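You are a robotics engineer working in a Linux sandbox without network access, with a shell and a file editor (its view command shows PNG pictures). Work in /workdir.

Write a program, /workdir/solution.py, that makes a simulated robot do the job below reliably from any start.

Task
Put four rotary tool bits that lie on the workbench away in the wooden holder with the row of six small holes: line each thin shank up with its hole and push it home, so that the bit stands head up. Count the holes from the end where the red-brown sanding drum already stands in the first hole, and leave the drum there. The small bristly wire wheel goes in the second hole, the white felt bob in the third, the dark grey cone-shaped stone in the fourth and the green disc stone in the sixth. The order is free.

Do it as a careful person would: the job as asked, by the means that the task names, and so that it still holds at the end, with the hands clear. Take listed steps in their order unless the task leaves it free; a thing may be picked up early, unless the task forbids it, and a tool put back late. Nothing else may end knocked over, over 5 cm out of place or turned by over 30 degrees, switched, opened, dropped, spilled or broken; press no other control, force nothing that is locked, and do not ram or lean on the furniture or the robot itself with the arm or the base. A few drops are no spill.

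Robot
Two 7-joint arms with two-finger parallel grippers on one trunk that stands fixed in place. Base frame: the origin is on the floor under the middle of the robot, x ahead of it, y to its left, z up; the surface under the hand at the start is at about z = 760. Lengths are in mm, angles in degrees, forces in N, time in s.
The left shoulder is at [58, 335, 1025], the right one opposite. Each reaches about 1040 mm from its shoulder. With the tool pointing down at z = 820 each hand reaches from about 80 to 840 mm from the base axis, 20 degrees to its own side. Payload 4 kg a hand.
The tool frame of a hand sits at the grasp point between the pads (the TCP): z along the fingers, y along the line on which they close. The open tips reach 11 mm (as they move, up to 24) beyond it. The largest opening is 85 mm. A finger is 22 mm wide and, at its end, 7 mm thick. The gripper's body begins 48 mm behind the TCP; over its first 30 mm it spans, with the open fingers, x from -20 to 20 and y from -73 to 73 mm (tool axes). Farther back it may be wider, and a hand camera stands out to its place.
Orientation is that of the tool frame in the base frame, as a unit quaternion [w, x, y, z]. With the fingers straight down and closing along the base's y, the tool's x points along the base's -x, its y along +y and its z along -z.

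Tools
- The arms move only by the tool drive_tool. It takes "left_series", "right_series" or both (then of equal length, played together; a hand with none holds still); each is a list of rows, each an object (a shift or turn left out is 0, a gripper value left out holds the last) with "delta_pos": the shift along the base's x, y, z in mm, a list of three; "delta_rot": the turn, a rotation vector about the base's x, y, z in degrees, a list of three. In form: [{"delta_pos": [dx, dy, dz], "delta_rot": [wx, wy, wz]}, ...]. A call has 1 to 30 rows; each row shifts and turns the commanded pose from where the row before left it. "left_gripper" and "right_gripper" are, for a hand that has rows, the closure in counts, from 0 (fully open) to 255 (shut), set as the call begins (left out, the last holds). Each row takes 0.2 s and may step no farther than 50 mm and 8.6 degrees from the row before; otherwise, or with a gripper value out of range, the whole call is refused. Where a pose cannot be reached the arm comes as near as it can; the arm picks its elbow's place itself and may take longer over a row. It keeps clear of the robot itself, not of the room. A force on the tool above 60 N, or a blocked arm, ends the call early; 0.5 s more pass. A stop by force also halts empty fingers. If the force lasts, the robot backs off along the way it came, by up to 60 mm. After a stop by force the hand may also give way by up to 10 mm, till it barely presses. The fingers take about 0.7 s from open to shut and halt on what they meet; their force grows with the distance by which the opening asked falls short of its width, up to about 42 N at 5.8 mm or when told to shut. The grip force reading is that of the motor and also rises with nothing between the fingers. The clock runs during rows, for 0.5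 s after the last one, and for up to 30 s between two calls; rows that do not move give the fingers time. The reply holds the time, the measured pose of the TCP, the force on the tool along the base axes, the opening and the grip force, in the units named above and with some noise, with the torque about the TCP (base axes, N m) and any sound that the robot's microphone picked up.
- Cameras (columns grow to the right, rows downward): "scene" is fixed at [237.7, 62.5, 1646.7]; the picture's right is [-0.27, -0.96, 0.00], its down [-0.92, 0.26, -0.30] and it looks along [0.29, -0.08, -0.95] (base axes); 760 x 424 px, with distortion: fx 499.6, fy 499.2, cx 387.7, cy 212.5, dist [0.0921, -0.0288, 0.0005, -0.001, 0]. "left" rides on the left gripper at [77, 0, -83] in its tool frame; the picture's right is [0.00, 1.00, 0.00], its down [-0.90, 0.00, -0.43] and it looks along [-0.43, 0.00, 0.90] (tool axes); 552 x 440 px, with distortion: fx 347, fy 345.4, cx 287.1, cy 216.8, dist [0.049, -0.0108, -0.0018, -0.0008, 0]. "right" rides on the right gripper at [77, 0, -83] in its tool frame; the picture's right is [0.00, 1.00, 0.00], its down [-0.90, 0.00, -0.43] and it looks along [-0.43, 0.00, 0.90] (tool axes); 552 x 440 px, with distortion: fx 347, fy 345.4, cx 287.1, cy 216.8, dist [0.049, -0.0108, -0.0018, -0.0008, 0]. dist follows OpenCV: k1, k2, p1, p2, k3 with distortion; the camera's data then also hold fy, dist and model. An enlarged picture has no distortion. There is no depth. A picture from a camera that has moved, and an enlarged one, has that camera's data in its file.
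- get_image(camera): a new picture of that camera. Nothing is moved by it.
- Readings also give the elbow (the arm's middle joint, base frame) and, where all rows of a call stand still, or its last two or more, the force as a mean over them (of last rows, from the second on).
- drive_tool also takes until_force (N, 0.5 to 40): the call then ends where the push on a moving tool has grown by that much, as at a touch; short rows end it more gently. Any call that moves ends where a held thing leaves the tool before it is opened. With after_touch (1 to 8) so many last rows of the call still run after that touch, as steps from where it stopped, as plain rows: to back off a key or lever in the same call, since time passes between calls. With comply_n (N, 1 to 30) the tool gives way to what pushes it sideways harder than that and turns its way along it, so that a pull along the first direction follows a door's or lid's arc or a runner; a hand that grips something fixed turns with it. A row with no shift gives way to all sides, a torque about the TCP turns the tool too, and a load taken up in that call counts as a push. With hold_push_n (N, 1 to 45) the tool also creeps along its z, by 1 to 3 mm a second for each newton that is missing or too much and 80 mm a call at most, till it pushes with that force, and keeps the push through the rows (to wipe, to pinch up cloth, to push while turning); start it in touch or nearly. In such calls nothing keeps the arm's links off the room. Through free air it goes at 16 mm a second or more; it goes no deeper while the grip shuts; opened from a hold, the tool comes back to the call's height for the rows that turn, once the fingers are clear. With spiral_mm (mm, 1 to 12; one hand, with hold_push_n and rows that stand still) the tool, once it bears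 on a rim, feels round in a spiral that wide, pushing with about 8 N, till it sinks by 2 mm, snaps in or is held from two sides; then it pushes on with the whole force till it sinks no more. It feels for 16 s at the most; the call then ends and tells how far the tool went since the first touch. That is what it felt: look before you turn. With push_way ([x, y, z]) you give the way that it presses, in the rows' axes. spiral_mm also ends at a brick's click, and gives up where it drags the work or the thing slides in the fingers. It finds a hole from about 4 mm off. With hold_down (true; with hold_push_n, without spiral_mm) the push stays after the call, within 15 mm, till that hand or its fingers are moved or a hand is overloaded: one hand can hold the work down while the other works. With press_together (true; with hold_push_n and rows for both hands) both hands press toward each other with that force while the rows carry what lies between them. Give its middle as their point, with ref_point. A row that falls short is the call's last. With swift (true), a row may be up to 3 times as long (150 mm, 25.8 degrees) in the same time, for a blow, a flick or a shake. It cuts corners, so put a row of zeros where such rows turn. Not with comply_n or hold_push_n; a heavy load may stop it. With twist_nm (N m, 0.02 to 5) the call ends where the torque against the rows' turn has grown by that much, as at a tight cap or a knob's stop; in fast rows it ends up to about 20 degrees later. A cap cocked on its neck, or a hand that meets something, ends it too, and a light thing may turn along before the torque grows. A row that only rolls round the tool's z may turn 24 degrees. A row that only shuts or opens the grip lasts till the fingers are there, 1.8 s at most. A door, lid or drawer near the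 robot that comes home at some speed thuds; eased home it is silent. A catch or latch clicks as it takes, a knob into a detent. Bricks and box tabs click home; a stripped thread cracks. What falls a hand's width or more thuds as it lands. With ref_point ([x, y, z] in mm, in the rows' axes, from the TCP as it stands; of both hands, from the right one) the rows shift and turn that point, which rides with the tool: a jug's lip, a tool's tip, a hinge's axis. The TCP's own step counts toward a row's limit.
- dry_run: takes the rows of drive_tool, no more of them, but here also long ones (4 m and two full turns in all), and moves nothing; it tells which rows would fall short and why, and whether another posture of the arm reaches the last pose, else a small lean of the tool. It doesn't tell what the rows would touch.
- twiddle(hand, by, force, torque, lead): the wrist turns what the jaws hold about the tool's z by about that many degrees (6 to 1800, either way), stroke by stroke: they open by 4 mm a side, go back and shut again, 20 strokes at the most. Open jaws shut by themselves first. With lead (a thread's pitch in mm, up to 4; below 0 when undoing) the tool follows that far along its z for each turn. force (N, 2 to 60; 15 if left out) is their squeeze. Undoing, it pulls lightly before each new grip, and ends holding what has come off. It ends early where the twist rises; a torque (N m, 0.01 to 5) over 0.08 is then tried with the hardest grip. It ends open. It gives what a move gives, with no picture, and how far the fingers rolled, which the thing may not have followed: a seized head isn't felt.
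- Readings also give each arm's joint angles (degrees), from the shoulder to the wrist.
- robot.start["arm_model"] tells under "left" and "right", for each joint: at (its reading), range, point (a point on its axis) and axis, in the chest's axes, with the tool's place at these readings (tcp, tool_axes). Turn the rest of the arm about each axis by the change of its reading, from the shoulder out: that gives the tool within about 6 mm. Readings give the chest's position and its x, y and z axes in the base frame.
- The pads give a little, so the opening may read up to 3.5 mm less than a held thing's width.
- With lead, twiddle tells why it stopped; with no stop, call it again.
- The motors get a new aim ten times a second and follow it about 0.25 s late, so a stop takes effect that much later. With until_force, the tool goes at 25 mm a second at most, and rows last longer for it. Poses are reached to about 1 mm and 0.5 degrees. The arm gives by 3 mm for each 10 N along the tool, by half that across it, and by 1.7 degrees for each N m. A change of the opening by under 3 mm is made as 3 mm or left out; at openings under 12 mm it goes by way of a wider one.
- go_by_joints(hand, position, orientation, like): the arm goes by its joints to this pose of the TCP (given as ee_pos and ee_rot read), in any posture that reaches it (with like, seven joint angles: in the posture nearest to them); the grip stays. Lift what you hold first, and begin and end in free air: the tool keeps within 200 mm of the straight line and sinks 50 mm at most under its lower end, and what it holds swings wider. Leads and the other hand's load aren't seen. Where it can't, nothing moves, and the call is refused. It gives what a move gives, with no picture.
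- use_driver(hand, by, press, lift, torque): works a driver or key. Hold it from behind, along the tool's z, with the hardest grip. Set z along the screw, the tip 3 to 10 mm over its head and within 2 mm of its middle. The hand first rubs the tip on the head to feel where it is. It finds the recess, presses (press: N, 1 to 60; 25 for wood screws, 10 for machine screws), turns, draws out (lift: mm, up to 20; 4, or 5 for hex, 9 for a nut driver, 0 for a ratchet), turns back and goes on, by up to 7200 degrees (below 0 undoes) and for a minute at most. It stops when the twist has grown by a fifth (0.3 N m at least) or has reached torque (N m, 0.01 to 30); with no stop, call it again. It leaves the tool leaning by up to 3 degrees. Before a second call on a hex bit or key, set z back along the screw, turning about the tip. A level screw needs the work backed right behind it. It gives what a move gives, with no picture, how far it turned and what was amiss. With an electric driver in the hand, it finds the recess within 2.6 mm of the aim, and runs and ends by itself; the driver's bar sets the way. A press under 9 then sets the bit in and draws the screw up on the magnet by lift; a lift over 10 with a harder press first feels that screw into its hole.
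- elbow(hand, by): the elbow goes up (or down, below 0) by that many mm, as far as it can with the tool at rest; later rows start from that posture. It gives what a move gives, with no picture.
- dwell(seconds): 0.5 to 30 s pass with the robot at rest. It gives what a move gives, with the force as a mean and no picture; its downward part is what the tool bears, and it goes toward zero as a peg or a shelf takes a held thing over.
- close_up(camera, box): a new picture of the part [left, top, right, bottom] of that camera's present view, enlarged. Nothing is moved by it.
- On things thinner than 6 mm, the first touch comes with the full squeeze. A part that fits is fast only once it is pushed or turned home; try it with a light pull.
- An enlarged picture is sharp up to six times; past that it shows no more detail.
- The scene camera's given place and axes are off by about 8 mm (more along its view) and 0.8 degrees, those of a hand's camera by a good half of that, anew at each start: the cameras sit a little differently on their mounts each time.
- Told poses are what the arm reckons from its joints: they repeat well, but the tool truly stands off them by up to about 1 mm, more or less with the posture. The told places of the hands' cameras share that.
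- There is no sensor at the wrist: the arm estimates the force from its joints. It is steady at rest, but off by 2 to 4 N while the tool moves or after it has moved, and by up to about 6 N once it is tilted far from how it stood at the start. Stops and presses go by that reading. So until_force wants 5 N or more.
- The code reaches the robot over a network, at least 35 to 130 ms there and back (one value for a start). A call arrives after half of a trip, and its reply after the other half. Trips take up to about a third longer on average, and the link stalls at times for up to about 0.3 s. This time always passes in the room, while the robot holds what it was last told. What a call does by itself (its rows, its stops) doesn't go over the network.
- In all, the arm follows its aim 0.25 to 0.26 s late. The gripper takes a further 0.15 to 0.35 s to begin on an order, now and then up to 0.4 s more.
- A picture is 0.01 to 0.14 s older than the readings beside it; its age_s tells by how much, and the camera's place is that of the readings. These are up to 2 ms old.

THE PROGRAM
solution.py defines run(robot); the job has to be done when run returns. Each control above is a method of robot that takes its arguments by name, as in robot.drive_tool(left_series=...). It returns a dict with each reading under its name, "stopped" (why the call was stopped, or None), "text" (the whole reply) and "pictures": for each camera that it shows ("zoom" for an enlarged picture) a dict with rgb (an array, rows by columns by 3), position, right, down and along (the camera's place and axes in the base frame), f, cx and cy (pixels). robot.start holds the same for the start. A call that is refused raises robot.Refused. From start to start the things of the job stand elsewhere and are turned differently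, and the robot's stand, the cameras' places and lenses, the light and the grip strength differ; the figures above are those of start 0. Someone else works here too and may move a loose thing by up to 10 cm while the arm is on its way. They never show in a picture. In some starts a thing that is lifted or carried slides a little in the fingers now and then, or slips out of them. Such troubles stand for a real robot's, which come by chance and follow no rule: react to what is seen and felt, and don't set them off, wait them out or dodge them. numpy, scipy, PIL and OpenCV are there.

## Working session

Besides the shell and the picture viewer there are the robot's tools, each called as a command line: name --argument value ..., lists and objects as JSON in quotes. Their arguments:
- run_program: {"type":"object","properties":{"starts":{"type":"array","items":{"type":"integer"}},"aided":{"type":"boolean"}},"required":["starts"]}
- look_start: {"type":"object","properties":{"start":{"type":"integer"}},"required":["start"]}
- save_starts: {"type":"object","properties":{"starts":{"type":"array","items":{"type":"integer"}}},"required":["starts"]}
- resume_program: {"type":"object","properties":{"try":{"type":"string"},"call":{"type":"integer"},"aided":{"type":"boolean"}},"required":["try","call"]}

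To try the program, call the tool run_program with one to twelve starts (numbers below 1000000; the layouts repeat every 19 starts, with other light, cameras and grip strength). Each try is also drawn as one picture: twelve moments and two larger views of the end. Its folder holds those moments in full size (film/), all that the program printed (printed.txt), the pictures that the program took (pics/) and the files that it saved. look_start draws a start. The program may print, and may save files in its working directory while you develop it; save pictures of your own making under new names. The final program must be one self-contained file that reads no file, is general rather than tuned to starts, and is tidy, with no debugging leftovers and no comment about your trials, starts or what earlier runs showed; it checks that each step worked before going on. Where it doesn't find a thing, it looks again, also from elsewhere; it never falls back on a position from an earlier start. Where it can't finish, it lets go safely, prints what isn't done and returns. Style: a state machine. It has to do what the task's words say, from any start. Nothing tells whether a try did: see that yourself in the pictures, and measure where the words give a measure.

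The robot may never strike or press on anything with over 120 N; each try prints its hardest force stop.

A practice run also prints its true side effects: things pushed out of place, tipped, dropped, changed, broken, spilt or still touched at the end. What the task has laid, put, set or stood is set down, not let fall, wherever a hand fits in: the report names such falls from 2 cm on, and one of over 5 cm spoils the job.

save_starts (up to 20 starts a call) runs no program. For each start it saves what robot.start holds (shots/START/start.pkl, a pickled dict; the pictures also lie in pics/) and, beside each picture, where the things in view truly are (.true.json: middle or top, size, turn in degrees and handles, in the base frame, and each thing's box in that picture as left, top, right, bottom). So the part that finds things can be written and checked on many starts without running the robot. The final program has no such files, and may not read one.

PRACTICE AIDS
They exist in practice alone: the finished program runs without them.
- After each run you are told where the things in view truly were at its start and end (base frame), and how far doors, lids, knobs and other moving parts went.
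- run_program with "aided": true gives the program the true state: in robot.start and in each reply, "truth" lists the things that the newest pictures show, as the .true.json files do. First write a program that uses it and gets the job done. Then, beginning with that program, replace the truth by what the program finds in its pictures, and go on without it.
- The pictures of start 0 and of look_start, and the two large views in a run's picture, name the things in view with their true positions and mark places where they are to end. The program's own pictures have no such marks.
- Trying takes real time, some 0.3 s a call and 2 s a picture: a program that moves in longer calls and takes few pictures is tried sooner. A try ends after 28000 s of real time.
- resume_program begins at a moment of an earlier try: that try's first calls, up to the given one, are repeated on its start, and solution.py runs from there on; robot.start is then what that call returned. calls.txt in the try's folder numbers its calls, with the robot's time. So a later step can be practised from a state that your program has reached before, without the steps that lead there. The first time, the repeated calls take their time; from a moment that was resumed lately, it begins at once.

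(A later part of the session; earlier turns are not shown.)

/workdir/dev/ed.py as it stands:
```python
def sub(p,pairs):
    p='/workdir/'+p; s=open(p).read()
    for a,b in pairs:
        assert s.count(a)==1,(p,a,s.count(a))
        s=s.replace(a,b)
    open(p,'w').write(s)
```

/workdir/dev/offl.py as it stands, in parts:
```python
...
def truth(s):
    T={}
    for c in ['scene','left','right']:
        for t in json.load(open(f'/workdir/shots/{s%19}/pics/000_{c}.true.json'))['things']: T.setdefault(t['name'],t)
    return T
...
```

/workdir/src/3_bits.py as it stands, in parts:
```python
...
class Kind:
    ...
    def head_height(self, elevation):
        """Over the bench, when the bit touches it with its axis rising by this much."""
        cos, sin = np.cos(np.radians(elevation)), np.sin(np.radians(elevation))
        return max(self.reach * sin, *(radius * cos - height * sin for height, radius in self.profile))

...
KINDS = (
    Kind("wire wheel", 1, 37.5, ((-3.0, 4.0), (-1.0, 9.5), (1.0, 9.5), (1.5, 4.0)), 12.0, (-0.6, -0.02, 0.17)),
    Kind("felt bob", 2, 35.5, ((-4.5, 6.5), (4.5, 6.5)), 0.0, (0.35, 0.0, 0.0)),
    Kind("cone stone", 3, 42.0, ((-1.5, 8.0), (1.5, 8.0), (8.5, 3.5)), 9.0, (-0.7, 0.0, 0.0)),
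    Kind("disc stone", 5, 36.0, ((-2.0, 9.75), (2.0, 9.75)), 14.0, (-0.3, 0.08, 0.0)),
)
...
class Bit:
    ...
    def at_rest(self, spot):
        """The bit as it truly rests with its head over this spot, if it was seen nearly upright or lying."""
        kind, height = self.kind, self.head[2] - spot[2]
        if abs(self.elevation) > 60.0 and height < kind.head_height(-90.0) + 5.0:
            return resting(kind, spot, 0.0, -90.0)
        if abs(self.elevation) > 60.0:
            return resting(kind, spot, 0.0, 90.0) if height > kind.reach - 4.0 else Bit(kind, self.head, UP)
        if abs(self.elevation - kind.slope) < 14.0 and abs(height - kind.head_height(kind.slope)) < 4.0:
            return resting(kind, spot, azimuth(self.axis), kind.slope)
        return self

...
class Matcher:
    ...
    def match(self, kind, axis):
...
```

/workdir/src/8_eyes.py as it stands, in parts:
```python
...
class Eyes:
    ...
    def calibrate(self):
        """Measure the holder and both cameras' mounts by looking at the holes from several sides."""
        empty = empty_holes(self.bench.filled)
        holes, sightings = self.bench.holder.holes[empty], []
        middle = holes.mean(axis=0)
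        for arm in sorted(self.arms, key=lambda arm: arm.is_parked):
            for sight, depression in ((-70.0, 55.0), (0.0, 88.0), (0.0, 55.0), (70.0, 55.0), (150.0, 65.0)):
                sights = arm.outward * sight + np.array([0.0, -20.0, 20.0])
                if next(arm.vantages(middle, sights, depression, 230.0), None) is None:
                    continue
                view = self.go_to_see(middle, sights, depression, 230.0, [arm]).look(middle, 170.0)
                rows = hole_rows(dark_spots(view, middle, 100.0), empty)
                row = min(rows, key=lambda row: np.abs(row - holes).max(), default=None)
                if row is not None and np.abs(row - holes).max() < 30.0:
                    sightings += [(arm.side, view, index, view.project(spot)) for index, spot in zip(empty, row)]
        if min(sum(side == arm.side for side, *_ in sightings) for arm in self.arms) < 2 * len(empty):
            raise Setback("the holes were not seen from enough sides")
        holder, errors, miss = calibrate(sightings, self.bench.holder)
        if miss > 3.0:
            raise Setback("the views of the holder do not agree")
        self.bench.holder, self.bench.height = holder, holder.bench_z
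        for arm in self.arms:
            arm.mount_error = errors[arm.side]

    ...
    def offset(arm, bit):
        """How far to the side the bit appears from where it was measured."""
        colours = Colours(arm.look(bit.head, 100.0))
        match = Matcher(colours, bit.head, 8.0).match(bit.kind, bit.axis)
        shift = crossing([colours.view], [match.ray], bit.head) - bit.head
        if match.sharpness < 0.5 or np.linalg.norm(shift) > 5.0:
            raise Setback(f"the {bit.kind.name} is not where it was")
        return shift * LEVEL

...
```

```bash
cd /workdir; for d in runs/02[456]_start*; do s=${d##*start}; echo -n "$s "; grep "  cal" $d/log.txt | head -1 | sed 's/Holder(first_hole=array//; s/direction=np.float64//; s/array//g' | cut -c1-220; done; head -52 runs/026_start69/log.txt | grep -v dry | cut -c1-150 | sed -n 5,40p
```

```text
41   cal 50 (([589.59, 180.52, 782.49]), (-89.8781696280882)), {'left': ([ 0.12, -1.17, -5.72,  0.28, -0.08,  0.03]), 'right': ([ 2.21,  2.54, -0.09, -0.24,  0.07, -0.51])}, 0.4934861827649595)
42   cal 50 (([589.54,  81.4 , 781.83]), (-89.75858758585152)), {'left': ([ 2.55, -6.43, -2.02, -0.04,  0.  , -0.44]), 'right': ([-3.61, -4.74, -3.8 , -0.12,  0.36, -0.34])}, 1.0290095820434573)
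47   cal 50 (([540.5 , 129.6 , 781.83]), (-90.10141991401643)), {'left': ([-0.12, -4.25, -2.2 ,  0.35,  0.15, -0.03]), 'right': ([ 0.39, -2.2 , -2.39, -0.05, -0.02,  0.11])}, 0.6658550501086182)
52   cal 50 (([638.09, 130.39, 782.34]), (-89.59809869921655)), {'left': ([-0.49,  0.04, -3.58, -0.07,  0.39, -0.81]), 'right': ([-4.4 , -3.81,  3.79, -0.02, -0.19, -0.44])}, 1.1051828167707356)
57   cal 30 (([640.88, -12.13, 781.81]), (89.6718397880199)), {'left': ([-0.11,  2.72, -4.7 , -0.09, -0.09,  0.35]), 'right': ([ 4.21,  1.  , -5.13, -0.14,  0.29,  0.1 ])}, 0.2460586059903349)
58   cal 50 (([590.53,  79.75, 782.13]), (-89.99856531272398)), {'left': ([-0.04,  1.31,  0.45,  0.17, -0.21, -0.38]), 'right': ([-0.94,  4.2 ,  9.87,  0.12,  0.28, -0.27])}, 0.9928215973777945)
59   cal 50 (([638.92, 131.25, 781.57]), (-89.82112978772102)), {'left': ([-3.4 ,  0.26,  6.16,  0.45, -0.04,  0.64]), 'right': ([ 0.27, -1.29, -3.9 , -0.23, -0.19, -0.36])}, 1.1110628642984892)
60   cal 50 (([589.37, 181.01, 781.62]), (-90.02898628674207)), {'left': ([-1.56,  1.42, -4.02, -0.26, -0.1 , -0.09]), 'right': ([-4.62, -0.81, -6.74, -0.31, -0.37,  0.39])}, 0.8732383612448444)
61   cal 50 (([590.21,  80.94, 782.07]), (-90.02204336578451)), {'left': ([-0.46,  1.9 ,  8.89,  0.47, -0.25, -0.08]), 'right': ([-0.49,  2.36,  3.49, -0.01,  0.13,  0.08])}, 0.7352824910077658)
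62   cal 50 (([589.6 , 179.32, 782.71]), (-89.96732816809394)), {'left': ([-0.78, -3.14, -1.15,  0.39, -0.09, -0.59]), 'right': ([ 0.8 ,  0.09, -3.2 ,  0.24,  0.17, -0.27])}, 0.4431624763415414)
63   cal 50 (([591.54, 130.16, 781.97]), (-90.30807289788684)), {'left': ([ 0.46, -1.25,  1.97, -0.19, -0.38,  0.56]), 'right': ([ 1.62, -2.06,  1.64, -0.05,  0.2 ,  0.82])}, 1.0247951852141028)
64   cal 50 (([590.35, 130.55, 782.67]), (-89.71721846891779)), {'left': ([-1.29,  2.35, -8.75,  0.03,  0.4 , -0.29]), 'right': ([ 1.09, -4.04, -2.9 , -0.13, -0.37,  0.14])}, 1.2492603984509358)
65   cal 50 (([589.39, 180.05, 782.64]), (-89.65706060563316)), {'left': ([ 0.75,  1.58, 10.4 , -0.47,  0.32, -0.03]), 'right': ([-1.25,  0.71, 10.99,  0.23,  0.12,  0.2 ])}, 1.0265392827579376)
66   cal 50 (([538.85, 130.66, 782.23]), (-89.84604696935457)), {'left': ([ 2.94,  0.05,  1.74,  0.17,  0.11, -0.55]), 'right': ([ 2.99, -0.51, -5.38,  0.32, -0.12,  0.05])}, 0.3599770568728786)
57   cal 45 (([641.41, 180.02, 781.25]), (-89.90589434526207)), {'left': ([ 0.31,  3.02, -3.24,  0.07, -0.12, -0.04]), 'right': ([ 4.8 ,  0.54, -5.22, -0.13,  0.28, -0.31])}, 0.6651370241328465)
67   cal 50 (([540.36, 130.37, 781.34]), (-90.29972152050803)), {'left': ([ 0.09, -1.65, 14.72, -0.46,  0.07,  1.25]), 'right': ([-2.32, -0.71, -4.38, -0.17,  0.08,  0.43])}, 1.5698399920368544)
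68   cal 50 (([589.55, 179.97, 781.9 ]), (-89.96559875586865)), {'left': ([-0.94,  2.61,  0.14, -0.3 , -0.15, -0.14]), 'right': ([ 3.62, -1.37, -3.5 , -0.25,  0.11,  0.3 ])}, 0.38049124480449237)
69   cal 50 (([641.  ,  79.48, 783.73]), (-90.38036894256528)), {'left': ([-0.38, -2.57,  0.59, -0.38, -0.02,  0.4 ]), 'right': ([-2.53, -0.45, -0.95,  0.46, -0.43,  0.62])}, 1.7798313984678913)
70   cal 50 (([589.64, 129.56, 782.34]), (-90.05825303951914)), {'left': ([ 2.32, -1.84, -1.56,  0.01, -0.03, -0.55]), 'right': ([  4.61,  -2.8 , -12.59,   0.13,   0.22,  -0.1 ])}, 0.2733459977399235)
71   cal 50 (([640.94, 129.02, 782.94]), (-90.01993073803317)), {'left': ([-2.78, -0.49,  5.96, -0.69, -0.26,  0.08]), 'right': ([-5.58,  5.99, 10.43,  0.02, -0.16,  0.29])}, 0.6803359810691632)
72   cal 50 (([641.55,  79.88, 781.66]), (-89.97782993961637)), {'left': ([-6.02, -0.35,  1.6 ,  0.41, -0.27,  0.26]), 'right': ([ 1.06,  0.52, -0.97,  0.2 , -0.18, -0.38])}, 1.027724329956797)
73   cal 50 (([540.14, 130.44, 782.37]), (-90.01264087012774)), {'left': ([-1.22,  3.21, -7.97, -0.16,  0.16,  0.28]), 'right': ([ 0.13, -4.87,  6.42,  0.18, -0.03,  0.15])}, 0.31450126235817244)
74   cal 50 (([541.31, 180.12, 781.92]), (-89.83637104103498)), {'left': ([-2.79, -3.61,  0.97,  0.08,  0.14, -0.34]), 'right': ([ 0.11, -2.73,  0.89,  0.19, -0.18, -0.91])}, 0.5938011804927328)
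75   cal 50 (([540.73, 179.98, 782.3 ]), (-90.0284001944018)), {'left': ([-1.2 , -2.91,  9.87,  0.58,  0.14,  0.11]), 'right': ([ 3.25,  2.71,  8.46, -0.24,  0.06, -0.21])}, 0.4895274361434758)
7 t12.3 drive l 21 {} [ 533.9   30.1 1080.8] [-25.  78.] gap 85.1 F [-0.3  1.4 -1.1] J [ 29  26  -7  68   5  74 -11]  
8 close_up {'camera': 'left', 'box': [0, 0, 552, 440]}
  holder Holder(first_hole=array([642.37,  79.21, 782.  ]), direction=-89.93153829819553) [0.56]
10 t14.8 drive l 8 {} [598.3 102.9 884.4] [-70.  44.] gap 85.1 F [ 1.6 -0.6  1.1] J [-32  57 -60 101  13  20  57]  
11 t16.0 drive l 3 {} [599.  102.  856.5] [-70.  44.] gap 85.1 F [0.8 0.2 0.8] J [-31  60 -58 102  14  17  58]  
12 close_up {'camera': 'left', 'box': [121, 0, 454, 266]}
13 t17.1 drive l 2 {} [598.7 102.7 884.5] [-70.  44.] gap 85.1 F [ 0.8  0.9 -1. ] J [-32  57 -59 101  13  20  57]  
15 t19.5 drive l 9 {} [581.    5.3 913.1] [-20.  78.] gap 85.1 F [-0.1 -0.5 -1.5] J [ 33  39  -1  76   5  52 -16]  
16 close_up {'camera': 'left', 'box': [120, 0, 455, 267]}
18 t21.7 drive l 6 {} [516.1 -17.1 884.6] [-0. 45.] gap 85.1 F [-0.3  1.  -1. ] J [ 90  46  53 112  12   7 -68]  
19 t24.9 elbow l 0 {'hand': 'left', 'by': 300.0} [516.6 -16.7 884.8] [ 0. 45.] gap 85.1 F [ 0.8  0.3 -0.5] J [  70   37   20  111   78   25 -126]  
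20 t26.1 drive l 3 {} [516.1 -17.  856.8] [ 0. 45.] gap 85.1 F [ 0.4  1.8 -0.6] J [  72   41   23  112   85   22 -136]  
21 close_up {'camera': 'left', 'box': [120, 0, 454, 266]}
22 t27.3 drive l 2 {} [515.8 -16.8 884.9] [ 0. 45.] gap 85.1 F [ 1.5  1.5 -0.4] J [  70   37   21  111   78   25 -127]  
24 t32.5 drive l 21 {} [605.4 -60.9 884.9] [-130.   89.] gap 85.1 F [-0.1  0.6 -1.6] J [ 22  66 -52  38  45  88  79]  
25 close_up {'camera': 'left', 'box': [123, 154, 451, 415]}
27 t35.8 drive l 12 {} [668.  -45.7 893.5] [-50.  78.] gap 85.1 F [ 0.3  0.1 -0.7] J [ 16  62 -44  45  38  72   4]  
28 close_up {'camera': 'left', 'box': [124, 154, 452, 415]}
30 t39.9 drive l 16 {} [ 510.1  480.4 1010.9] [-0. 85.] gap 85.1 F [ 0.3 -0.1 -0.5] J [-48  27 -43  86  18  69   3]  
32 t42.9 drive r 12 {} [ 600.1 -134.2  883.6] [70. 44.] gap 85.1 F [-1.2  1.3  2. ] J [-33  53 -53 101  -7  22  77]  
33 t44.0 drive r 3 {} [ 598.9 -133.9  857. ] [70. 44.] gap 85.1 F [0.3 1.3 2.4] J [-33  56 -52 102  -6  19  78]  
34 close_up {'camera': 'right', 'box': [120, 0, 455, 267]}
35 t45.2 drive r 2 {} [ 599.5 -134.3  885.5] [70. 44.] gap 85.1 F [0.5 1.1 1.4] J [-33  53 -53 101  -7  22  77]  
37 t47.7 drive r 9 {} [582.4 -37.7 913.4] [20. 78.] gap 85.1 F [0.5 1.4 0.1] J [ 41  38  18  81 -12  51   0]  
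38 close_up {'camera': 'right', 'box': [121, 0, 455, 266]}
40 t49.7 drive r 6 {} [517.1 -15.8 885. ] [ 0. 45.] gap 85.1 F [ 2.4 -0.4 -1.8] J [ 90  45  56 117 -23   3 -32]  
41 t54.6 elbow r 0 {'hand': 'right', 'by': 300.0} [517.1 -16.1 884.6] [-0. 45.] gap 85.1 F [ 0.8 -0.7 -1.6] J [  74   36   30  117   86   18 -134]  
42 t55.8 drive r 3 {} [516.4 -16.4 857.7] [-0. 45.] gap 85.1 F [ 0.2 -0.6 -1.5] J [  74   40   30  118   98   17 -149]  
43 close_up {'camera': 'right', 'box': [121, 0, 454, 266]}
44 t57.0 drive r 2 {} [516.1 -15.8 884.6] [-0. 45.] gap 85.1 F [ 1.1 -1.9 -1.3] J [  74   36   30  117   85   18 -134]  
46 t59.4 drive r 8 {} [561.7  80.5 884.7] [-50.  44.] gap 85.1 F [-1.7 -2.2 -1.3] J [  62   66   13   42   32   87 -111]  
47 t60.6 drive r 3 {} [561.7  80.3 857.6] [-50.  44.] gap 85.1 F [ 1.8 -2.  -1.2] J [  62   68   14   44   31   84 -113]  
48 close_up {'camera': 'right', 'box': [121, 0, 454, 265]}
49 t61.7 drive r 2 {} [562.2  80.4 885. ] [-50.  44.] gap 85.1 F [ 1.  -2.2 -2.9] J [  62   66   14   43   31   87 -111]  
51 t64.3 drive r 10 {} [682.4  -9.8 893.6] [10. 79.] gap 85.1 F [-0.2  0.3  0.2] J [ 21  55 -22  51  24  67 -30]  
52 close_up {'camera': 'right', 'box': [123, 155, 451, 416]}
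```

```bash
cd /workdir/dev; cat > e1.py <<'E'
from ed import sub
sub('src/8_eyes.py',[('if miss > 3.0:','if miss > 5.0:'),('np.linalg.norm(shift) > 5.0','np.linalg.norm(shift) > 7.0')])
sub('src/3_bits.py',[('abs(height - kind.head_height(kind.slope)) < 4.0:','-8.0 < height - kind.head_height(kind.slope) < 5.0:')])
E
python e1.py; bash build.sh; rm e1.py
cat > t21.py <<'E'
from offl import *
import re
E={k.name:[] for k in KINDS}
for d in sorted(glob.glob('/workdir/runs/0[12]*_start*')):
    run=os.path.basename(d)
    if int(run[:3])<19 or not os.path.exists(d+'/log.txt'): continue
    s=int(run.split('start')[1]); T=truth(s); hx,hy,_=T['bit holder']['centre']
    true={'wire wheel':T['wire brush wheel']['centre'][:2],'felt bob':[hx-120,hy+4],'cone stone':[hx-68,hy-100],'disc stone':[hx-25,hy-220]}
    seen=set(); last=None
    for l in open(d+'/log.txt'):
        m=re.match(r'  fit (\w+ \w+) 2 \[(.*?)\]',l)
        if m and m.group(1) not in seen:
            seen.add(m.group(1)); e=np.array(m.group(2).split(),float)[:2]-true[m.group(1)]; E[m.group(1)].append(e)
            if np.linalg.norm(e)>6: print(run,m.group(1),e)
for k,v in E.items(): v=np.array(v); print(k,len(v),np.median(v,0),np.percentile(np.abs(v-np.median(v,0)),90,axis=0))
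E
python t21.py
```

```text
021_start19 cone stone [ -2.69 -11.85]
021_start22 wire wheel [ 565.16 -382.03]
wire wheel 40 [ 0.19 -0.14] [1.54 1.21]
felt bob 40 [-0.16  0.55] [1.2  1.04]
cone stone 40 [-0.24 -0.08] [1.46 1.45]
disc stone 40 [ 0.49 -0.17] [1.73 1.46]
```

```bash
cd /workdir; ls; cat dev/cfg.py; cat dev/build.sh; bash dev/build.sh; wc -l dev/sol.py; ls runs
```

```text
dev
my
pics
runs
shots
solution.py
src
start0
SEED=0
TROUBLES=[]
HEIGHT=(70,110)
#!/bin/bash
cd /workdir; cat src/[0-9]*.py > dev/sol.py
1651 dev/sol.py
002_start0
003_start0
004_start0
005_start0
006_start0
007_start0
008_start1
010_start1
010_start13
010_start4
011_start1
011_start10
011_start13
011_start18
011_start21
011_start4
012_start0
013_start0
014_start0
015_start0
016_start0
017_start1
017_start2
017_start3
017_start4
018_start2
019_start3
019_start5
019_start6
019_start7
019_start8
019_start9
020_start11
020_start12
020_start14
020_start15
020_start16
020_start17
021_start19
021_start20
021_start22
022_start41
022_start48
023_start41
024_start41
024_start42
024_start47
024_start52
025_start57
025_start58
025_start59
025_start60
025_start61
025_start62
025_start63
025_start64
025_start65
025_start66
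026_start57
026_start67
026_start68
026_start69
026_start70
026_start71
026_start72
026_start73
026_start74
026_start75
```

```bash
cd /workdir; sed -n 1,560p dev/sol.py
```

```text
"""Put four rotary tool bits away in their wooden holder.

The hand cameras find the holder and are calibrated on its holes.  Each bit is then taken by
its head, turned upright and held over its hole, where the other hand looks at shank and hole
from two sides.  The bit is lined up, pushed home, let go and looked at again.

Lengths are in mm, angles in degrees, forces in N; places are in the base frame.
"""
from collections import Counter
from contextlib import suppress
from dataclasses import dataclass
from functools import lru_cache
from itertools import combinations, islice, permutations, product
from operator import itemgetter

import cv2
import numpy as np
from scipy import ndimage, optimize
from scipy.spatial.transform import Rotation

UP = np.array([0.0, 0.0, 1.0])
LEVEL = np.array([1.0, 1.0, 0.0])
BENCH_Z = 760.0

HOLDER_SIZE = np.array([210.0, 50.0, 22.0])
HOLE_COUNT = 6
HOLE_PITCH = 32.0
HOLE_DEPTH = 17.0
SHANK_RADIUS = 1.6
UPRIGHT_HEIGHT = 35.0   # only an upright bit has its head this high over the bench

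FINGERTIP = 24.0
PAD_HALF_WIDTH = 11.0
FULL_OPENING = 85.0
SHUT = 255          # the gripper's counts

BENCH_GAP = 1.0     # under the fingertips as they take a lying bit
HOVER = 11.0        # of a shank's tip over its hole while it is lined up
LIFT = 80.0         # from where a bit is taken or left to where the hand moves on
TRAVEL_Z = BENCH_Z + 125.0
SWING_Z = BENCH_Z + 250.0


# ---------------------------------------------------------------------------- geometry

def unit(vector):
    return vector / np.linalg.norm(vector, axis=-1, keepdims=True)


def bearing(degrees):
    """The level unit vector at this angle from the base's x."""
    angle = np.radians(degrees)
    return np.stack([np.cos(angle), np.sin(angle), np.zeros_like(angle)], axis=-1)


def azimuth(vector):
    return float(np.degrees(np.arctan2(vector[1], vector[0])))


def wrapped(angle):
    return (angle + 180.0) % 360.0 - 180.0


def angle_between(first, second):
    return float(np.degrees(np.arccos(np.clip(unit(first) @ unit(second), -1.0, 1.0))))


def capped(vector, length):
    return vector * min(1.0, length / (np.linalg.norm(vector) + 1e-9))


def turn(rotation_vector):
    return Rotation.from_rotvec(rotation_vector, degrees=True).as_matrix()


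def turn_between(start, end):
    """The rotation vector that takes one set of axes to another."""
    return Rotation.from_matrix(end @ start.T).as_rotvec(degrees=True)


def axes_about(z):
    """Some set of axes with this z."""
    x = unit(np.cross(np.eye(3)[np.argmin(np.abs(z))], z))
    return np.column_stack([x, np.cross(z, x), z])


def attitude(heading, pitch):
    """Tool axes with level jaws: at pitch 0 the fingers point along the heading with the camera
    on top, at 90 they point down, and beyond that back against the heading."""
    cos, sin = np.cos(np.radians(pitch)), np.sin(np.radians(pitch))
    z = cos * bearing(heading) - sin * UP
    x = sin * bearing(heading) + cos * UP
    return np.column_stack([x, np.cross(z, x), z])


def heading_and_pitch(axes):
    """The inverse of attitude()."""
    return np.degrees(np.arctan2([axes[0, 1], -axes[2, 2]], [-axes[1, 1], axes[2, 0]]))


@dataclass
class Pose:
    position: np.ndarray
    axes: np.ndarray

    def to_base(self, points):
        return self.position + points @ self.axes.T

    def to_local(self, points):
        return (points - self.position) @ self.axes

    def shifted(self, shift):
        return Pose(self.position + shift, self.axes)

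    def raised_to(self, height):
        return self.shifted(UP * max(0.0, height - self.position[2]))

    def is_near(self, other, shift=4.0, angle=2.0):
        return (np.linalg.norm(self.position - other.position) < shift
                and np.linalg.norm(turn_between(self.axes, other.axes)) < angle)


# ---------------------------------------------------------------------------- pictures

class View:
    """A picture without distortion, and the camera that took it."""

    def __init__(self, picture, mount_error):
        told = np.column_stack([picture["right"], picture["down"], picture["along"]])
        self.told = Pose(np.array(picture["position"], float), told)
        self.camera = corrected(self.told, mount_error)
        self.focal = float(picture["f"])
        self.middle = np.array([picture["cx"], picture["cy"]], float)
        self.rgb = np.asarray(picture["rgb"], np.float32)
        self.log = np.log(cv2.GaussianBlur(self.rgb, (0, 0), 0.8) + 8.0)

    def project(self, points):
        local = self.camera.to_local(points)
        return self.middle + self.focal * local[..., :2] / np.maximum(local[..., 2:], 1.0)

    def ray(self, pixel):
        local = np.append((np.asarray(pixel) - self.middle) / self.focal, 1.0)
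        return unit(self.camera.axes @ local)

    def on_level(self, pixel, height):
        ray = self.ray(pixel)
        return self.camera.position + ray * (height - self.camera.position[2]) / ray[2]

    def scale(self, point):
        """Pixels to the mm at this point."""
        return self.focal / self.camera.to_local(point)[2]

    def shows(self, points, border=3.0):
        pixels = self.project(points)
        size = np.array(self.rgb.shape[1::-1])
        return np.all((pixels >= border) & (pixels <= size - 1 - border), axis=-1)

    def sample(self, image, points):
        """An image of this view's size, read off where the points appear."""
        pixels = self.project(points).astype(np.float32)
        flat = pixels.reshape(-1, 2)
        padded = np.pad(flat, ((0, -len(flat) % 1024), (0, 0))).reshape(-1, 1024, 2)
        values = cv2.remap(image, padded, None, cv2.INTER_LINEAR, borderMode=cv2.BORDER_REPLICATE)
        values = values.reshape((-1,) + image.shape[2:])[:len(flat)]
        return values.reshape(pixels.shape[:-1] + image.shape[2:])


def corrected(camera, mount_error):
    """The camera's pose with its mount's error (shift, then turn, in its own axes) applied."""
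    return Pose(camera.to_base(mount_error[:3]), camera.axes @ turn(mount_error[3:]))


def level_grid(centre, reach, step):
    ticks = np.arange(-reach, reach + step / 2, step)
    x, y = np.meshgrid(ticks, ticks, indexing="ij")
    return centre + np.stack([x, y, np.zeros_like(x)], axis=-1)


def dark_spots(view, centre, reach):
    """The middles of hole-sized dark spots on the level of `centre`, within `reach` of it."""
    step = max(0.25, reach / 400.0)
    grid = level_grid(centre, reach + 6.0, step)
    red = view.sample(view.log[..., 0].copy(), grid)
    smooth = cv2.GaussianBlur(red, (0, 0), 0.8 / step)
    offsets = np.round(bearing(np.arange(0, 360, 30))[:, :2] * 5.0 / step).astype(int)
    around = np.min([np.roll(smooth, offset, (0, 1)) for offset in offsets], axis=0)
    contrast = around - smooth
    peaks = (contrast == ndimage.maximum_filter(contrast, int(8 / step))) & (contrast > 0.15)
    edge = int(6.0 / step)
    inner = np.zeros_like(peaks)
    inner[edge:-edge, edge:-edge] = True
    spots = []
    for i, j in np.argwhere(peaks & inner & view.shows(grid, 4.0 * view.scale(centre))):
        window = np.s_[i - edge + 1:i + edge, j - edge + 1:j + edge]
        darkness = (around[i, j] - red[window]) / contrast[i, j]
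        weight = np.clip((darkness - 0.25) / 0.3, 0.0, 1.0)
        weight *= np.linalg.norm(grid[window] - grid[i, j], axis=-1) < 4.2
        if 7.0 < weight.sum() * step ** 2 < 40.0:
            spots.append(np.tensordot(weight, grid[window], 2) / weight.sum())
    return np.array(spots).reshape(-1, 3)


# ---------------------------------------------------------------------------- the holder

@dataclass
class Holder:
    first_hole: np.ndarray
    direction: float

    @property
    def holes(self):
        steps = HOLE_PITCH * np.arange(HOLE_COUNT)[:, None]
        return self.first_hole + steps * bearing(self.direction)

    @property
    def middle(self):
        return self.holes.mean(axis=0)

    @property
    def wood(self):
        """Points on the top face, to both sides of the holes."""
        return np.concatenate([self.holes + aside * bearing(self.direction + 90.0) for aside in (-17.0, 17.0)])

    @property
    def bench_z(self):
        return self.first_hole[2] - HOLDER_SIZE[2]


def fit_holder(indices, spots):
    """The holder whose holes of these indices lie nearest to the spots."""
    steps = HOLE_PITCH * np.asarray(indices, float)
    direction = azimuth((steps - steps.mean()) @ (spots - spots.mean(axis=0)))
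    return Holder(spots.mean(axis=0) - steps.mean() * bearing(direction), direction)


def hole_rows(spots, indices):
    """Each row of these spots that is spaced like the holes with these indices."""
    parts = (np.array(indices) - indices[0]) / (indices[-1] - indices[0])
    for first, last in permutations(spots, 2):
        if abs(np.linalg.norm(last - first) / (HOLE_PITCH * (indices[-1] - indices[0])) - 1.0) < 0.1:
            distances = np.linalg.norm((first + np.outer(parts, last - first))[:, None] - spots, axis=-1)
            if distances.min(axis=1).max() < 2.0:
                yield spots[distances.argmin(axis=1)]


def find_holder(view, centre, reach, standing, last):
    """The holder as a row of dark spots and the heads of the bits that stand in it; None if it is
    not seen.  One hole may be covered; where that leaves no row, the heads alone give its direction."""
    spots, empty = dark_spots(view, centre, reach), empty_holes(standing)
    for count in (len(empty), len(empty) - 1):
        if count > 1:
            holders = [fit_holder(indices, row) for indices in combinations(empty, count)
                       for row in hole_rows(spots, indices)]
        else:
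            holders = [Holder(spot - HOLE_PITCH * index * bearing(direction), direction)
                       for spot, index, direction in product(spots, empty, last.direction + np.arange(-45.0, 45.1, 0.5))
                       if np.linalg.norm(spot - last.holes[index]) < 150.0]
        marks = [min(head_contrast(view, holder, kind) for kind in standing) for holder in holders]
        for mark, holder in sorted(zip(marks, holders), key=itemgetter(0), reverse=True):
            if mark > 0.25 and shows_drum(view, holder):
                return holder
    return None


def empty_holes(standing):
    return sorted(set(range(HOLE_COUNT)) - {kind.hole for kind in standing})


def head_contrast(view, holder, kind):
    """How much the place of a standing head differs in colour from the holder's wood."""
    head = seated(kind, holder).head + 0.7 * kind.radius * bearing(np.arange(0, 360, 10))
    if not view.shows(head).all():
        return 0.0
    difference = view.sample(view.log, head) - np.median(view.sample(view.log, holder.wood), axis=0)
    return float(np.minimum(np.abs(difference).max(axis=-1), 1.0).mean())


def shows_drum(view, holder):
    """Whether the sanding drum's red-brown is seen over the first hole; from above that is a thin rim."""
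    redness = view.log[..., 0] - view.log[..., 1]
    over_hole = view.sample(redness, level_grid(seated(DRUM, holder).head, 9.0, 0.5))
    return np.percentile(over_hole, 98) > np.median(view.sample(redness, holder.wood)) + 0.09


def calibrate(sightings, holder):
    """Fit the holder and each camera's mount error to sightings of the holes.

    A sighting is (side, view, hole index, pixel).  Returns the holder, the errors by side and
    the largest miss in mm.
    """
    sides = sorted({sighting[0] for sighting in sightings})

    def unpack(values):
        errors = dict(zip(sides, values[4:].reshape(-1, 6)))
        return Holder(values[:3], values[3]), errors

    def misses(values):
        fitted, errors = unpack(values)
        holes, result = fitted.holes, []
        for side, view, index, pixel in sightings:
            local = corrected(view.told, errors[side]).to_local(holes[index])
            result.append(local[:2] - (pixel - view.middle) / view.focal * local[2])
        return np.ravel(result)

    def residuals(values):
        prior = values[4:].reshape(-1, 6) / [3.0, 3.0, 7.0, 0.4, 0.4, 0.4]
        return np.concatenate([misses(values) / 0.4, prior.ravel()])

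    start = np.concatenate([holder.first_hole, [holder.direction], np.zeros(6 * len(sides))])
    values = optimize.least_squares(residuals, start).x
    return *unpack(values), float(np.abs(misses(values)).max())



# ---------------------------------------------------------------------------- the bits

@dataclass(frozen=True)
class Kind:
    name: str
    hole: int
    reach: float      # from the shank's tip to the widest part of the head
    profile: tuple    # the head's outline as (height over its widest part, radius)
    slope: float      # of the axis when the bit lies on its side
    colour: tuple     # the head's brightness and greenness against the wood, and its share of brass

    @property
    def radius(self):
        return max(radius for _, radius in self.profile)

    def head_height(self, elevation):
        """Over the bench, when the bit touches it with its axis rising by this much."""
        cos, sin = np.cos(np.radians(elevation)), np.sin(np.radians(elevation))
        return max(self.reach * sin, *(radius * cos - height * sin for height, radius in self.profile))

    @property
    def seated_height(self):
        """Of the head over the holder."""
        return self.reach - HOLE_DEPTH


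DRUM = Kind("sanding drum", 0, 36.0, ((-7.0, 6.5), (7.0, 6.5)), 0.0, ())
KINDS = (
    Kind("wire wheel", 1, 37.5, ((-3.0, 4.0), (-1.0, 9.5), (1.0, 9.5), (1.5, 4.0)), 12.0, (-0.6, -0.02, 0.17)),
    Kind("felt bob", 2, 35.5, ((-4.5, 6.5), (4.5, 6.5)), 0.0, (0.35, 0.0, 0.0)),
    Kind("cone stone", 3, 42.0, ((-1.5, 8.0), (1.5, 8.0), (8.5, 3.5)), 9.0, (-0.7, 0.0, 0.0)),
    Kind("disc stone", 5, 36.0, ((-2.0, 9.75), (2.0, 9.75)), 14.0, (-0.3, 0.08, 0.0)),
)


@dataclass
class Bit:
    kind: Kind
    head: np.ndarray
    axis: np.ndarray    # from the tip to the head

    @property
    def tip(self):
        return self.head - self.kind.reach * self.axis

    @property
    def elevation(self):
        return 90.0 - angle_between(self.axis, UP)

    @property
    def pose(self):
        return Pose(self.head, axes_about(self.axis))

    def at_rest(self, spot):
        """The bit as it truly rests with its head over this spot, if it was seen nearly upright or lying."""
        kind, height = self.kind, self.head[2] - spot[2]
        if abs(self.elevation) > 60.0 and height < kind.head_height(-90.0) + 5.0:
            return resting(kind, spot, 0.0, -90.0)
        if abs(self.elevation) > 60.0:
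            return resting(kind, spot, 0.0, 90.0) if height > kind.reach - 4.0 else Bit(kind, self.head, UP)
        if abs(self.elevation - kind.slope) < 14.0 and -8.0 < height - kind.head_height(kind.slope) < 5.0:
            return resting(kind, spot, azimuth(self.axis), kind.slope)
        return self

    def outline(self, profile):
        """Points on the rings of a profile about the bit's axis."""
        ring = bearing(np.arange(0.0, 360.0, 15.0))
        return self.pose.to_base(np.concatenate([radius * ring + height * UP for height, radius in profile]))

    def seen_from(self, pose):
        return Bit(self.kind, pose.to_local(self.head), self.axis @ pose.axes)

    def carried_by(self, pose):
        return Bit(self.kind, pose.to_base(self.head), pose.axes @ self.axis)


def resting(kind, spot, direction, elevation):
    return Bit(kind, spot + kind.head_height(elevation) * UP, attitude(direction, -elevation)[:, 2])


def seated(kind, holder):
    return Bit(kind, holder.holes[kind.hole] + kind.seated_height * UP, UP)


class Colours:
    """A picture's brightness, redness and greenness against the wood in it (brightness: the lighter wood)."""

    def __init__(self, view):
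        self.view = view
        red, green, blue = np.moveaxis(view.log, -1, 0)
        tints = np.stack([(red + green + blue) / 3, red - blue, green - 0.54 * red - 0.46 * blue], axis=-1)
        wooden = np.abs(tints[..., 1] - np.percentile(tints[..., 1], 70)) < 0.1
        self.tints = tints - np.median(tints[wooden], axis=0)
        self.tints[..., 0] -= np.percentile(self.tints[self.tints[..., 1] > -0.28, 0], 75)
        self.grey = np.clip((-self.tints[..., 1] - 0.13) / 0.12, 0.0, 1.0)
        self.brass = np.clip((self.tints[..., 1] - 0.15) / 0.1, 0.0, 1.0)

    def unlike_wood(self, scale):
        """Grey things and bristles, with the gaps and the brass among these filled in."""
        gap = round_mask(0.7 * scale)
        streaks = cv2.morphologyEx(self.tints[..., 0].copy(), cv2.MORPH_BLACKHAT, gap)
        bristles = np.clip((streaks - 0.08) / 0.08, 0.0, 1.0)
        hub = np.minimum(self.brass, cv2.dilate(self.grey, round_mask(4.5 * scale)))
        return cv2.morphologyEx(np.max([self.grey, bristles, hub], axis=0), cv2.MORPH_CLOSE, gap)

    def blobs(self, centre, reach):
        """Where grey things of a head's size appear on the level of `centre`, the plainest first."""
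        grid = level_grid(centre, reach, 2.0)
        shown = self.view.shows(grid)
        grey = self.view.sample(self.unlike_wood(self.view.scale(centre)), grid) * shown
        around = round_mask(11.0) - np.pad(round_mask(8.0), 3)
        contrast = (cv2.filter2D(grey, -1, round_mask(3.0) / round_mask(3.0).sum())
                    - 1.5 * cv2.filter2D(grey, -1, around / around.sum()))
        peaks = (contrast == ndimage.maximum_filter(contrast, 11)) & (contrast > 0.3) & shown
        return grid[peaks][np.argsort(-contrast[peaks])]

    def kind_at(self, place):
        """The kind whose head has the colour of the grey thing here; None for a bare spot on rusty steel."""
        pixel, scale = self.view.project(place), self.view.scale(place)
        rows, columns = np.indices(self.grey.shape)
        distance = np.hypot(columns - pixel[0], rows - pixel[1]) / scale
        near, around = distance < 8.0, abs(distance - 14.0) < 2.0
        grey, rust = near & (self.grey > 0.5), around & (self.tints[..., 1] > 0.35)
        if grey.sum() <= 0.08 * near.sum() or rust.sum() > 0.08 * around.sum():
            return None
        brightness, _, greenness = np.median(self.tints[grey], axis=0)
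        colour = np.array([brightness, greenness, min(self.brass[near].mean(), 0.17)])
        misfits = [np.linalg.norm((colour - kind.colour) / [0.35, 0.025, 0.06]) for kind in KINDS]
        return KINDS[np.argmin(misfits)] if min(misfits) < 2.5 else None


def round_mask(radius):
    ticks = np.arange(-round(radius), round(radius) + 1)
    return (np.hypot(*np.meshgrid(ticks, ticks)) <= radius + 0.3).astype(np.uint8)


@dataclass
class Match:
    score: float        # how much of the picture the outline explains
    sharpness: float    # how plainly the head stands out, up to 1
    shank: float        # the share of the shank that is seen
    ray: np.ndarray     # from the camera to the head


class Matcher:
    """Lays the outline of a bit over a picture, within `slack` mm of a place."""

    DETAIL = 2.0    # pixels to the mm
    BORDER = 6

    def __init__(self, colours, place, slack):
        self.view, self.place = colours.view, place
        self.zoom = self.DETAIL / self.view.scale(place)
        self.slack = int(self.DETAIL * slack)
        self.half = self.slack + int(self.DETAIL * 70.0)
        corner = self.half - self.zoom * self.view.project(place)
        grey = cv2.GaussianBlur(colours.unlike_wood(self.view.scale(place)), (0, 0), 0.4 / self.zoom)
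        self.grey = cv2.warpAffine(grey, np.column_stack([self.zoom * np.eye(2), corner]), (2 * self.half + 1,) * 2)

    def match(self, kind, axis):
        bit, middle = Bit(kind, self.place, axis), self.view.project(self.place)
        parts = [self.zoom * (self.view.project(bit.outline(profile)) - middle)
                 for profile in (kind.profile, ((0.0, SHANK_RADIUS), (-kind.reach, SHANK_RADIUS)))]
        low = np.floor(np.vstack(parts).min(axis=0)).astype(int) - self.BORDER
        high = np.ceil(np.vstack(parts).max(axis=0)).astype(int) + self.BORDER
        head, shank = (filled(part - low, high - low) for part in parts)
        whole = np.maximum(head, shank)
        border = cv2.dilate(whole, round_mask(self.BORDER - 1)) - whole
        first, last = self.half + low - self.slack, self.half + high + self.slack
        window = self.grey[first[1]:last[1], first[0]:last[0]]
        _, best, _, (x, y) = cv2.minMaxLoc(cv2.matchTemplate(window, 2 * whole - border, cv2.TM_CCORR))
        covered = window[y:y + head.shape[0], x:x + head.shape[1]]
        return Match(score=best - 0.7 * head.sum() - 0.3 * whole.sum(),
                     sharpness=np.average(covered, weights=head) - np.average(covered, weights=border),
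                     shank=np.average(covered, weights=whole - head + 1e-6),
                     ray=self.view.ray(middle + (np.array([x, y]) - self.slack) / self.zoom))


def filled(points, size):
    canvas = np.zeros(size[::-1], np.uint8)
    cv2.fillConvexPoly(canvas, cv2.convexHull(np.round(16 * points).astype(np.int32)), 255, cv2.LINE_AA, 4)
    return canvas.astype(np.float32) / 255


def crossing(views, rays, guess):
    """The point nearest to the rays; along a lone ray, the one nearest to the guess."""
    matrix, vector = 1e-4 * np.eye(3), 1e-4 * guess
    for view, ray in zip(views, rays):
        across = np.eye(3) - np.outer(ray, ray)
        matrix, vector = matrix + across, vector + across @ view.camera.position
    return np.linalg.solve(matrix, vector)


def fit_bit(kind, pictures, guess, slack, upright=False):
    """The bit that best explains these pictures' colours, and its match in each."""
    heights = np.linspace(1.0, -1.0, 1 if upright else 250)[:, None]
    axes = np.sqrt(1 - heights ** 2) * bearing(137.508 * np.arange(len(heights))) + heights * UP
    bit = Bit(kind, guess, UP)
    for step in np.radians([4.0, 2.0, 1.0, 0.5]):
        matchers = [Matcher(colours, bit.head, slack) for colours in pictures]
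        axis, matches = max(((axis, [matcher.match(kind, axis) for matcher in matchers]) for axis in axes),
                            key=lambda trial: sum(match.score for match in trial[1]))
        head = crossing([colours.view for colours in pictures], [match.ray for match in matches], bit.head)
        bit, slack = Bit(kind, head, axis), 4.0
        axes = unit(level_grid(UP, 3 * step, step).reshape(-1, 3)) @ bit.pose.axes.T
    return bit, matches


def is_convincing(bit, matches):
    """A bare shank mirrors the wood unless it lies, so only then does it have to be seen."""
    shank_seen = abs(bit.elevation) > 35.0 or max(match.shank for match in matches) > 0.35
    return shank_seen and min(match.sharpness for match in matches) > 0.62


# ---------------------------------------------------------------------------- shank and hole

def shank_plane(view, bit, stretch):
    """The normal of the plane through the camera and the shank, which is sought near that of `bit`
    over this stretch below the head; and how plainly both its edges are seen, up to 1."""
    step, reach, swing = 0.1, 9.0, 0.45
    across = unit(np.cross(bit.axis, bit.head - view.camera.position))
    depths = np.arange(*stretch, 0.25)
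    offsets = np.arange(-reach - SHANK_RADIUS, reach + SHANK_RADIUS + step / 2, step)
    width = round(2 * SHANK_RADIUS / step)

    def point(depth, offset):
        return bit.head - depth[..., None] * bit.axis + offset[..., None] * across

    def evidence(slope):
        strip = view.sample(view.log, point(depths[:, None], offsets + slope * depths[:, None]))
        change = ndimage.gaussian_filter(strip, (6.0, 1.0, 0.0), order=(0, 1, 0)) / step
        edges = np.linalg.norm(change, axis=-1)
        edges = edges / (edges + 0.25)
        return np.sqrt(edges[:, :-width] * edges[:, width:]).mean(axis=0)

    slopes = np.arange(-swing, swing, 0.01)
    table = ndimage.gaussian_filter(np.array([evidence(slope) for slope in slopes]), 0.7)
    row, column = np.unravel_index(table.argmax(), table.shape)
    peak = np.maximum(table - 0.9 * table.max(), 0.0)
    labels, _ = ndimage.label(peak)
    row, column = ndimage.center_of_mass(peak, labels, labels[row, column])
    ends = np.array(stretch)
    line = point(ends, column * step - reach + (row * 0.01 - swing) * ends) - view.camera.position
    return unit(np.cross(*line)), float(table.max())
```

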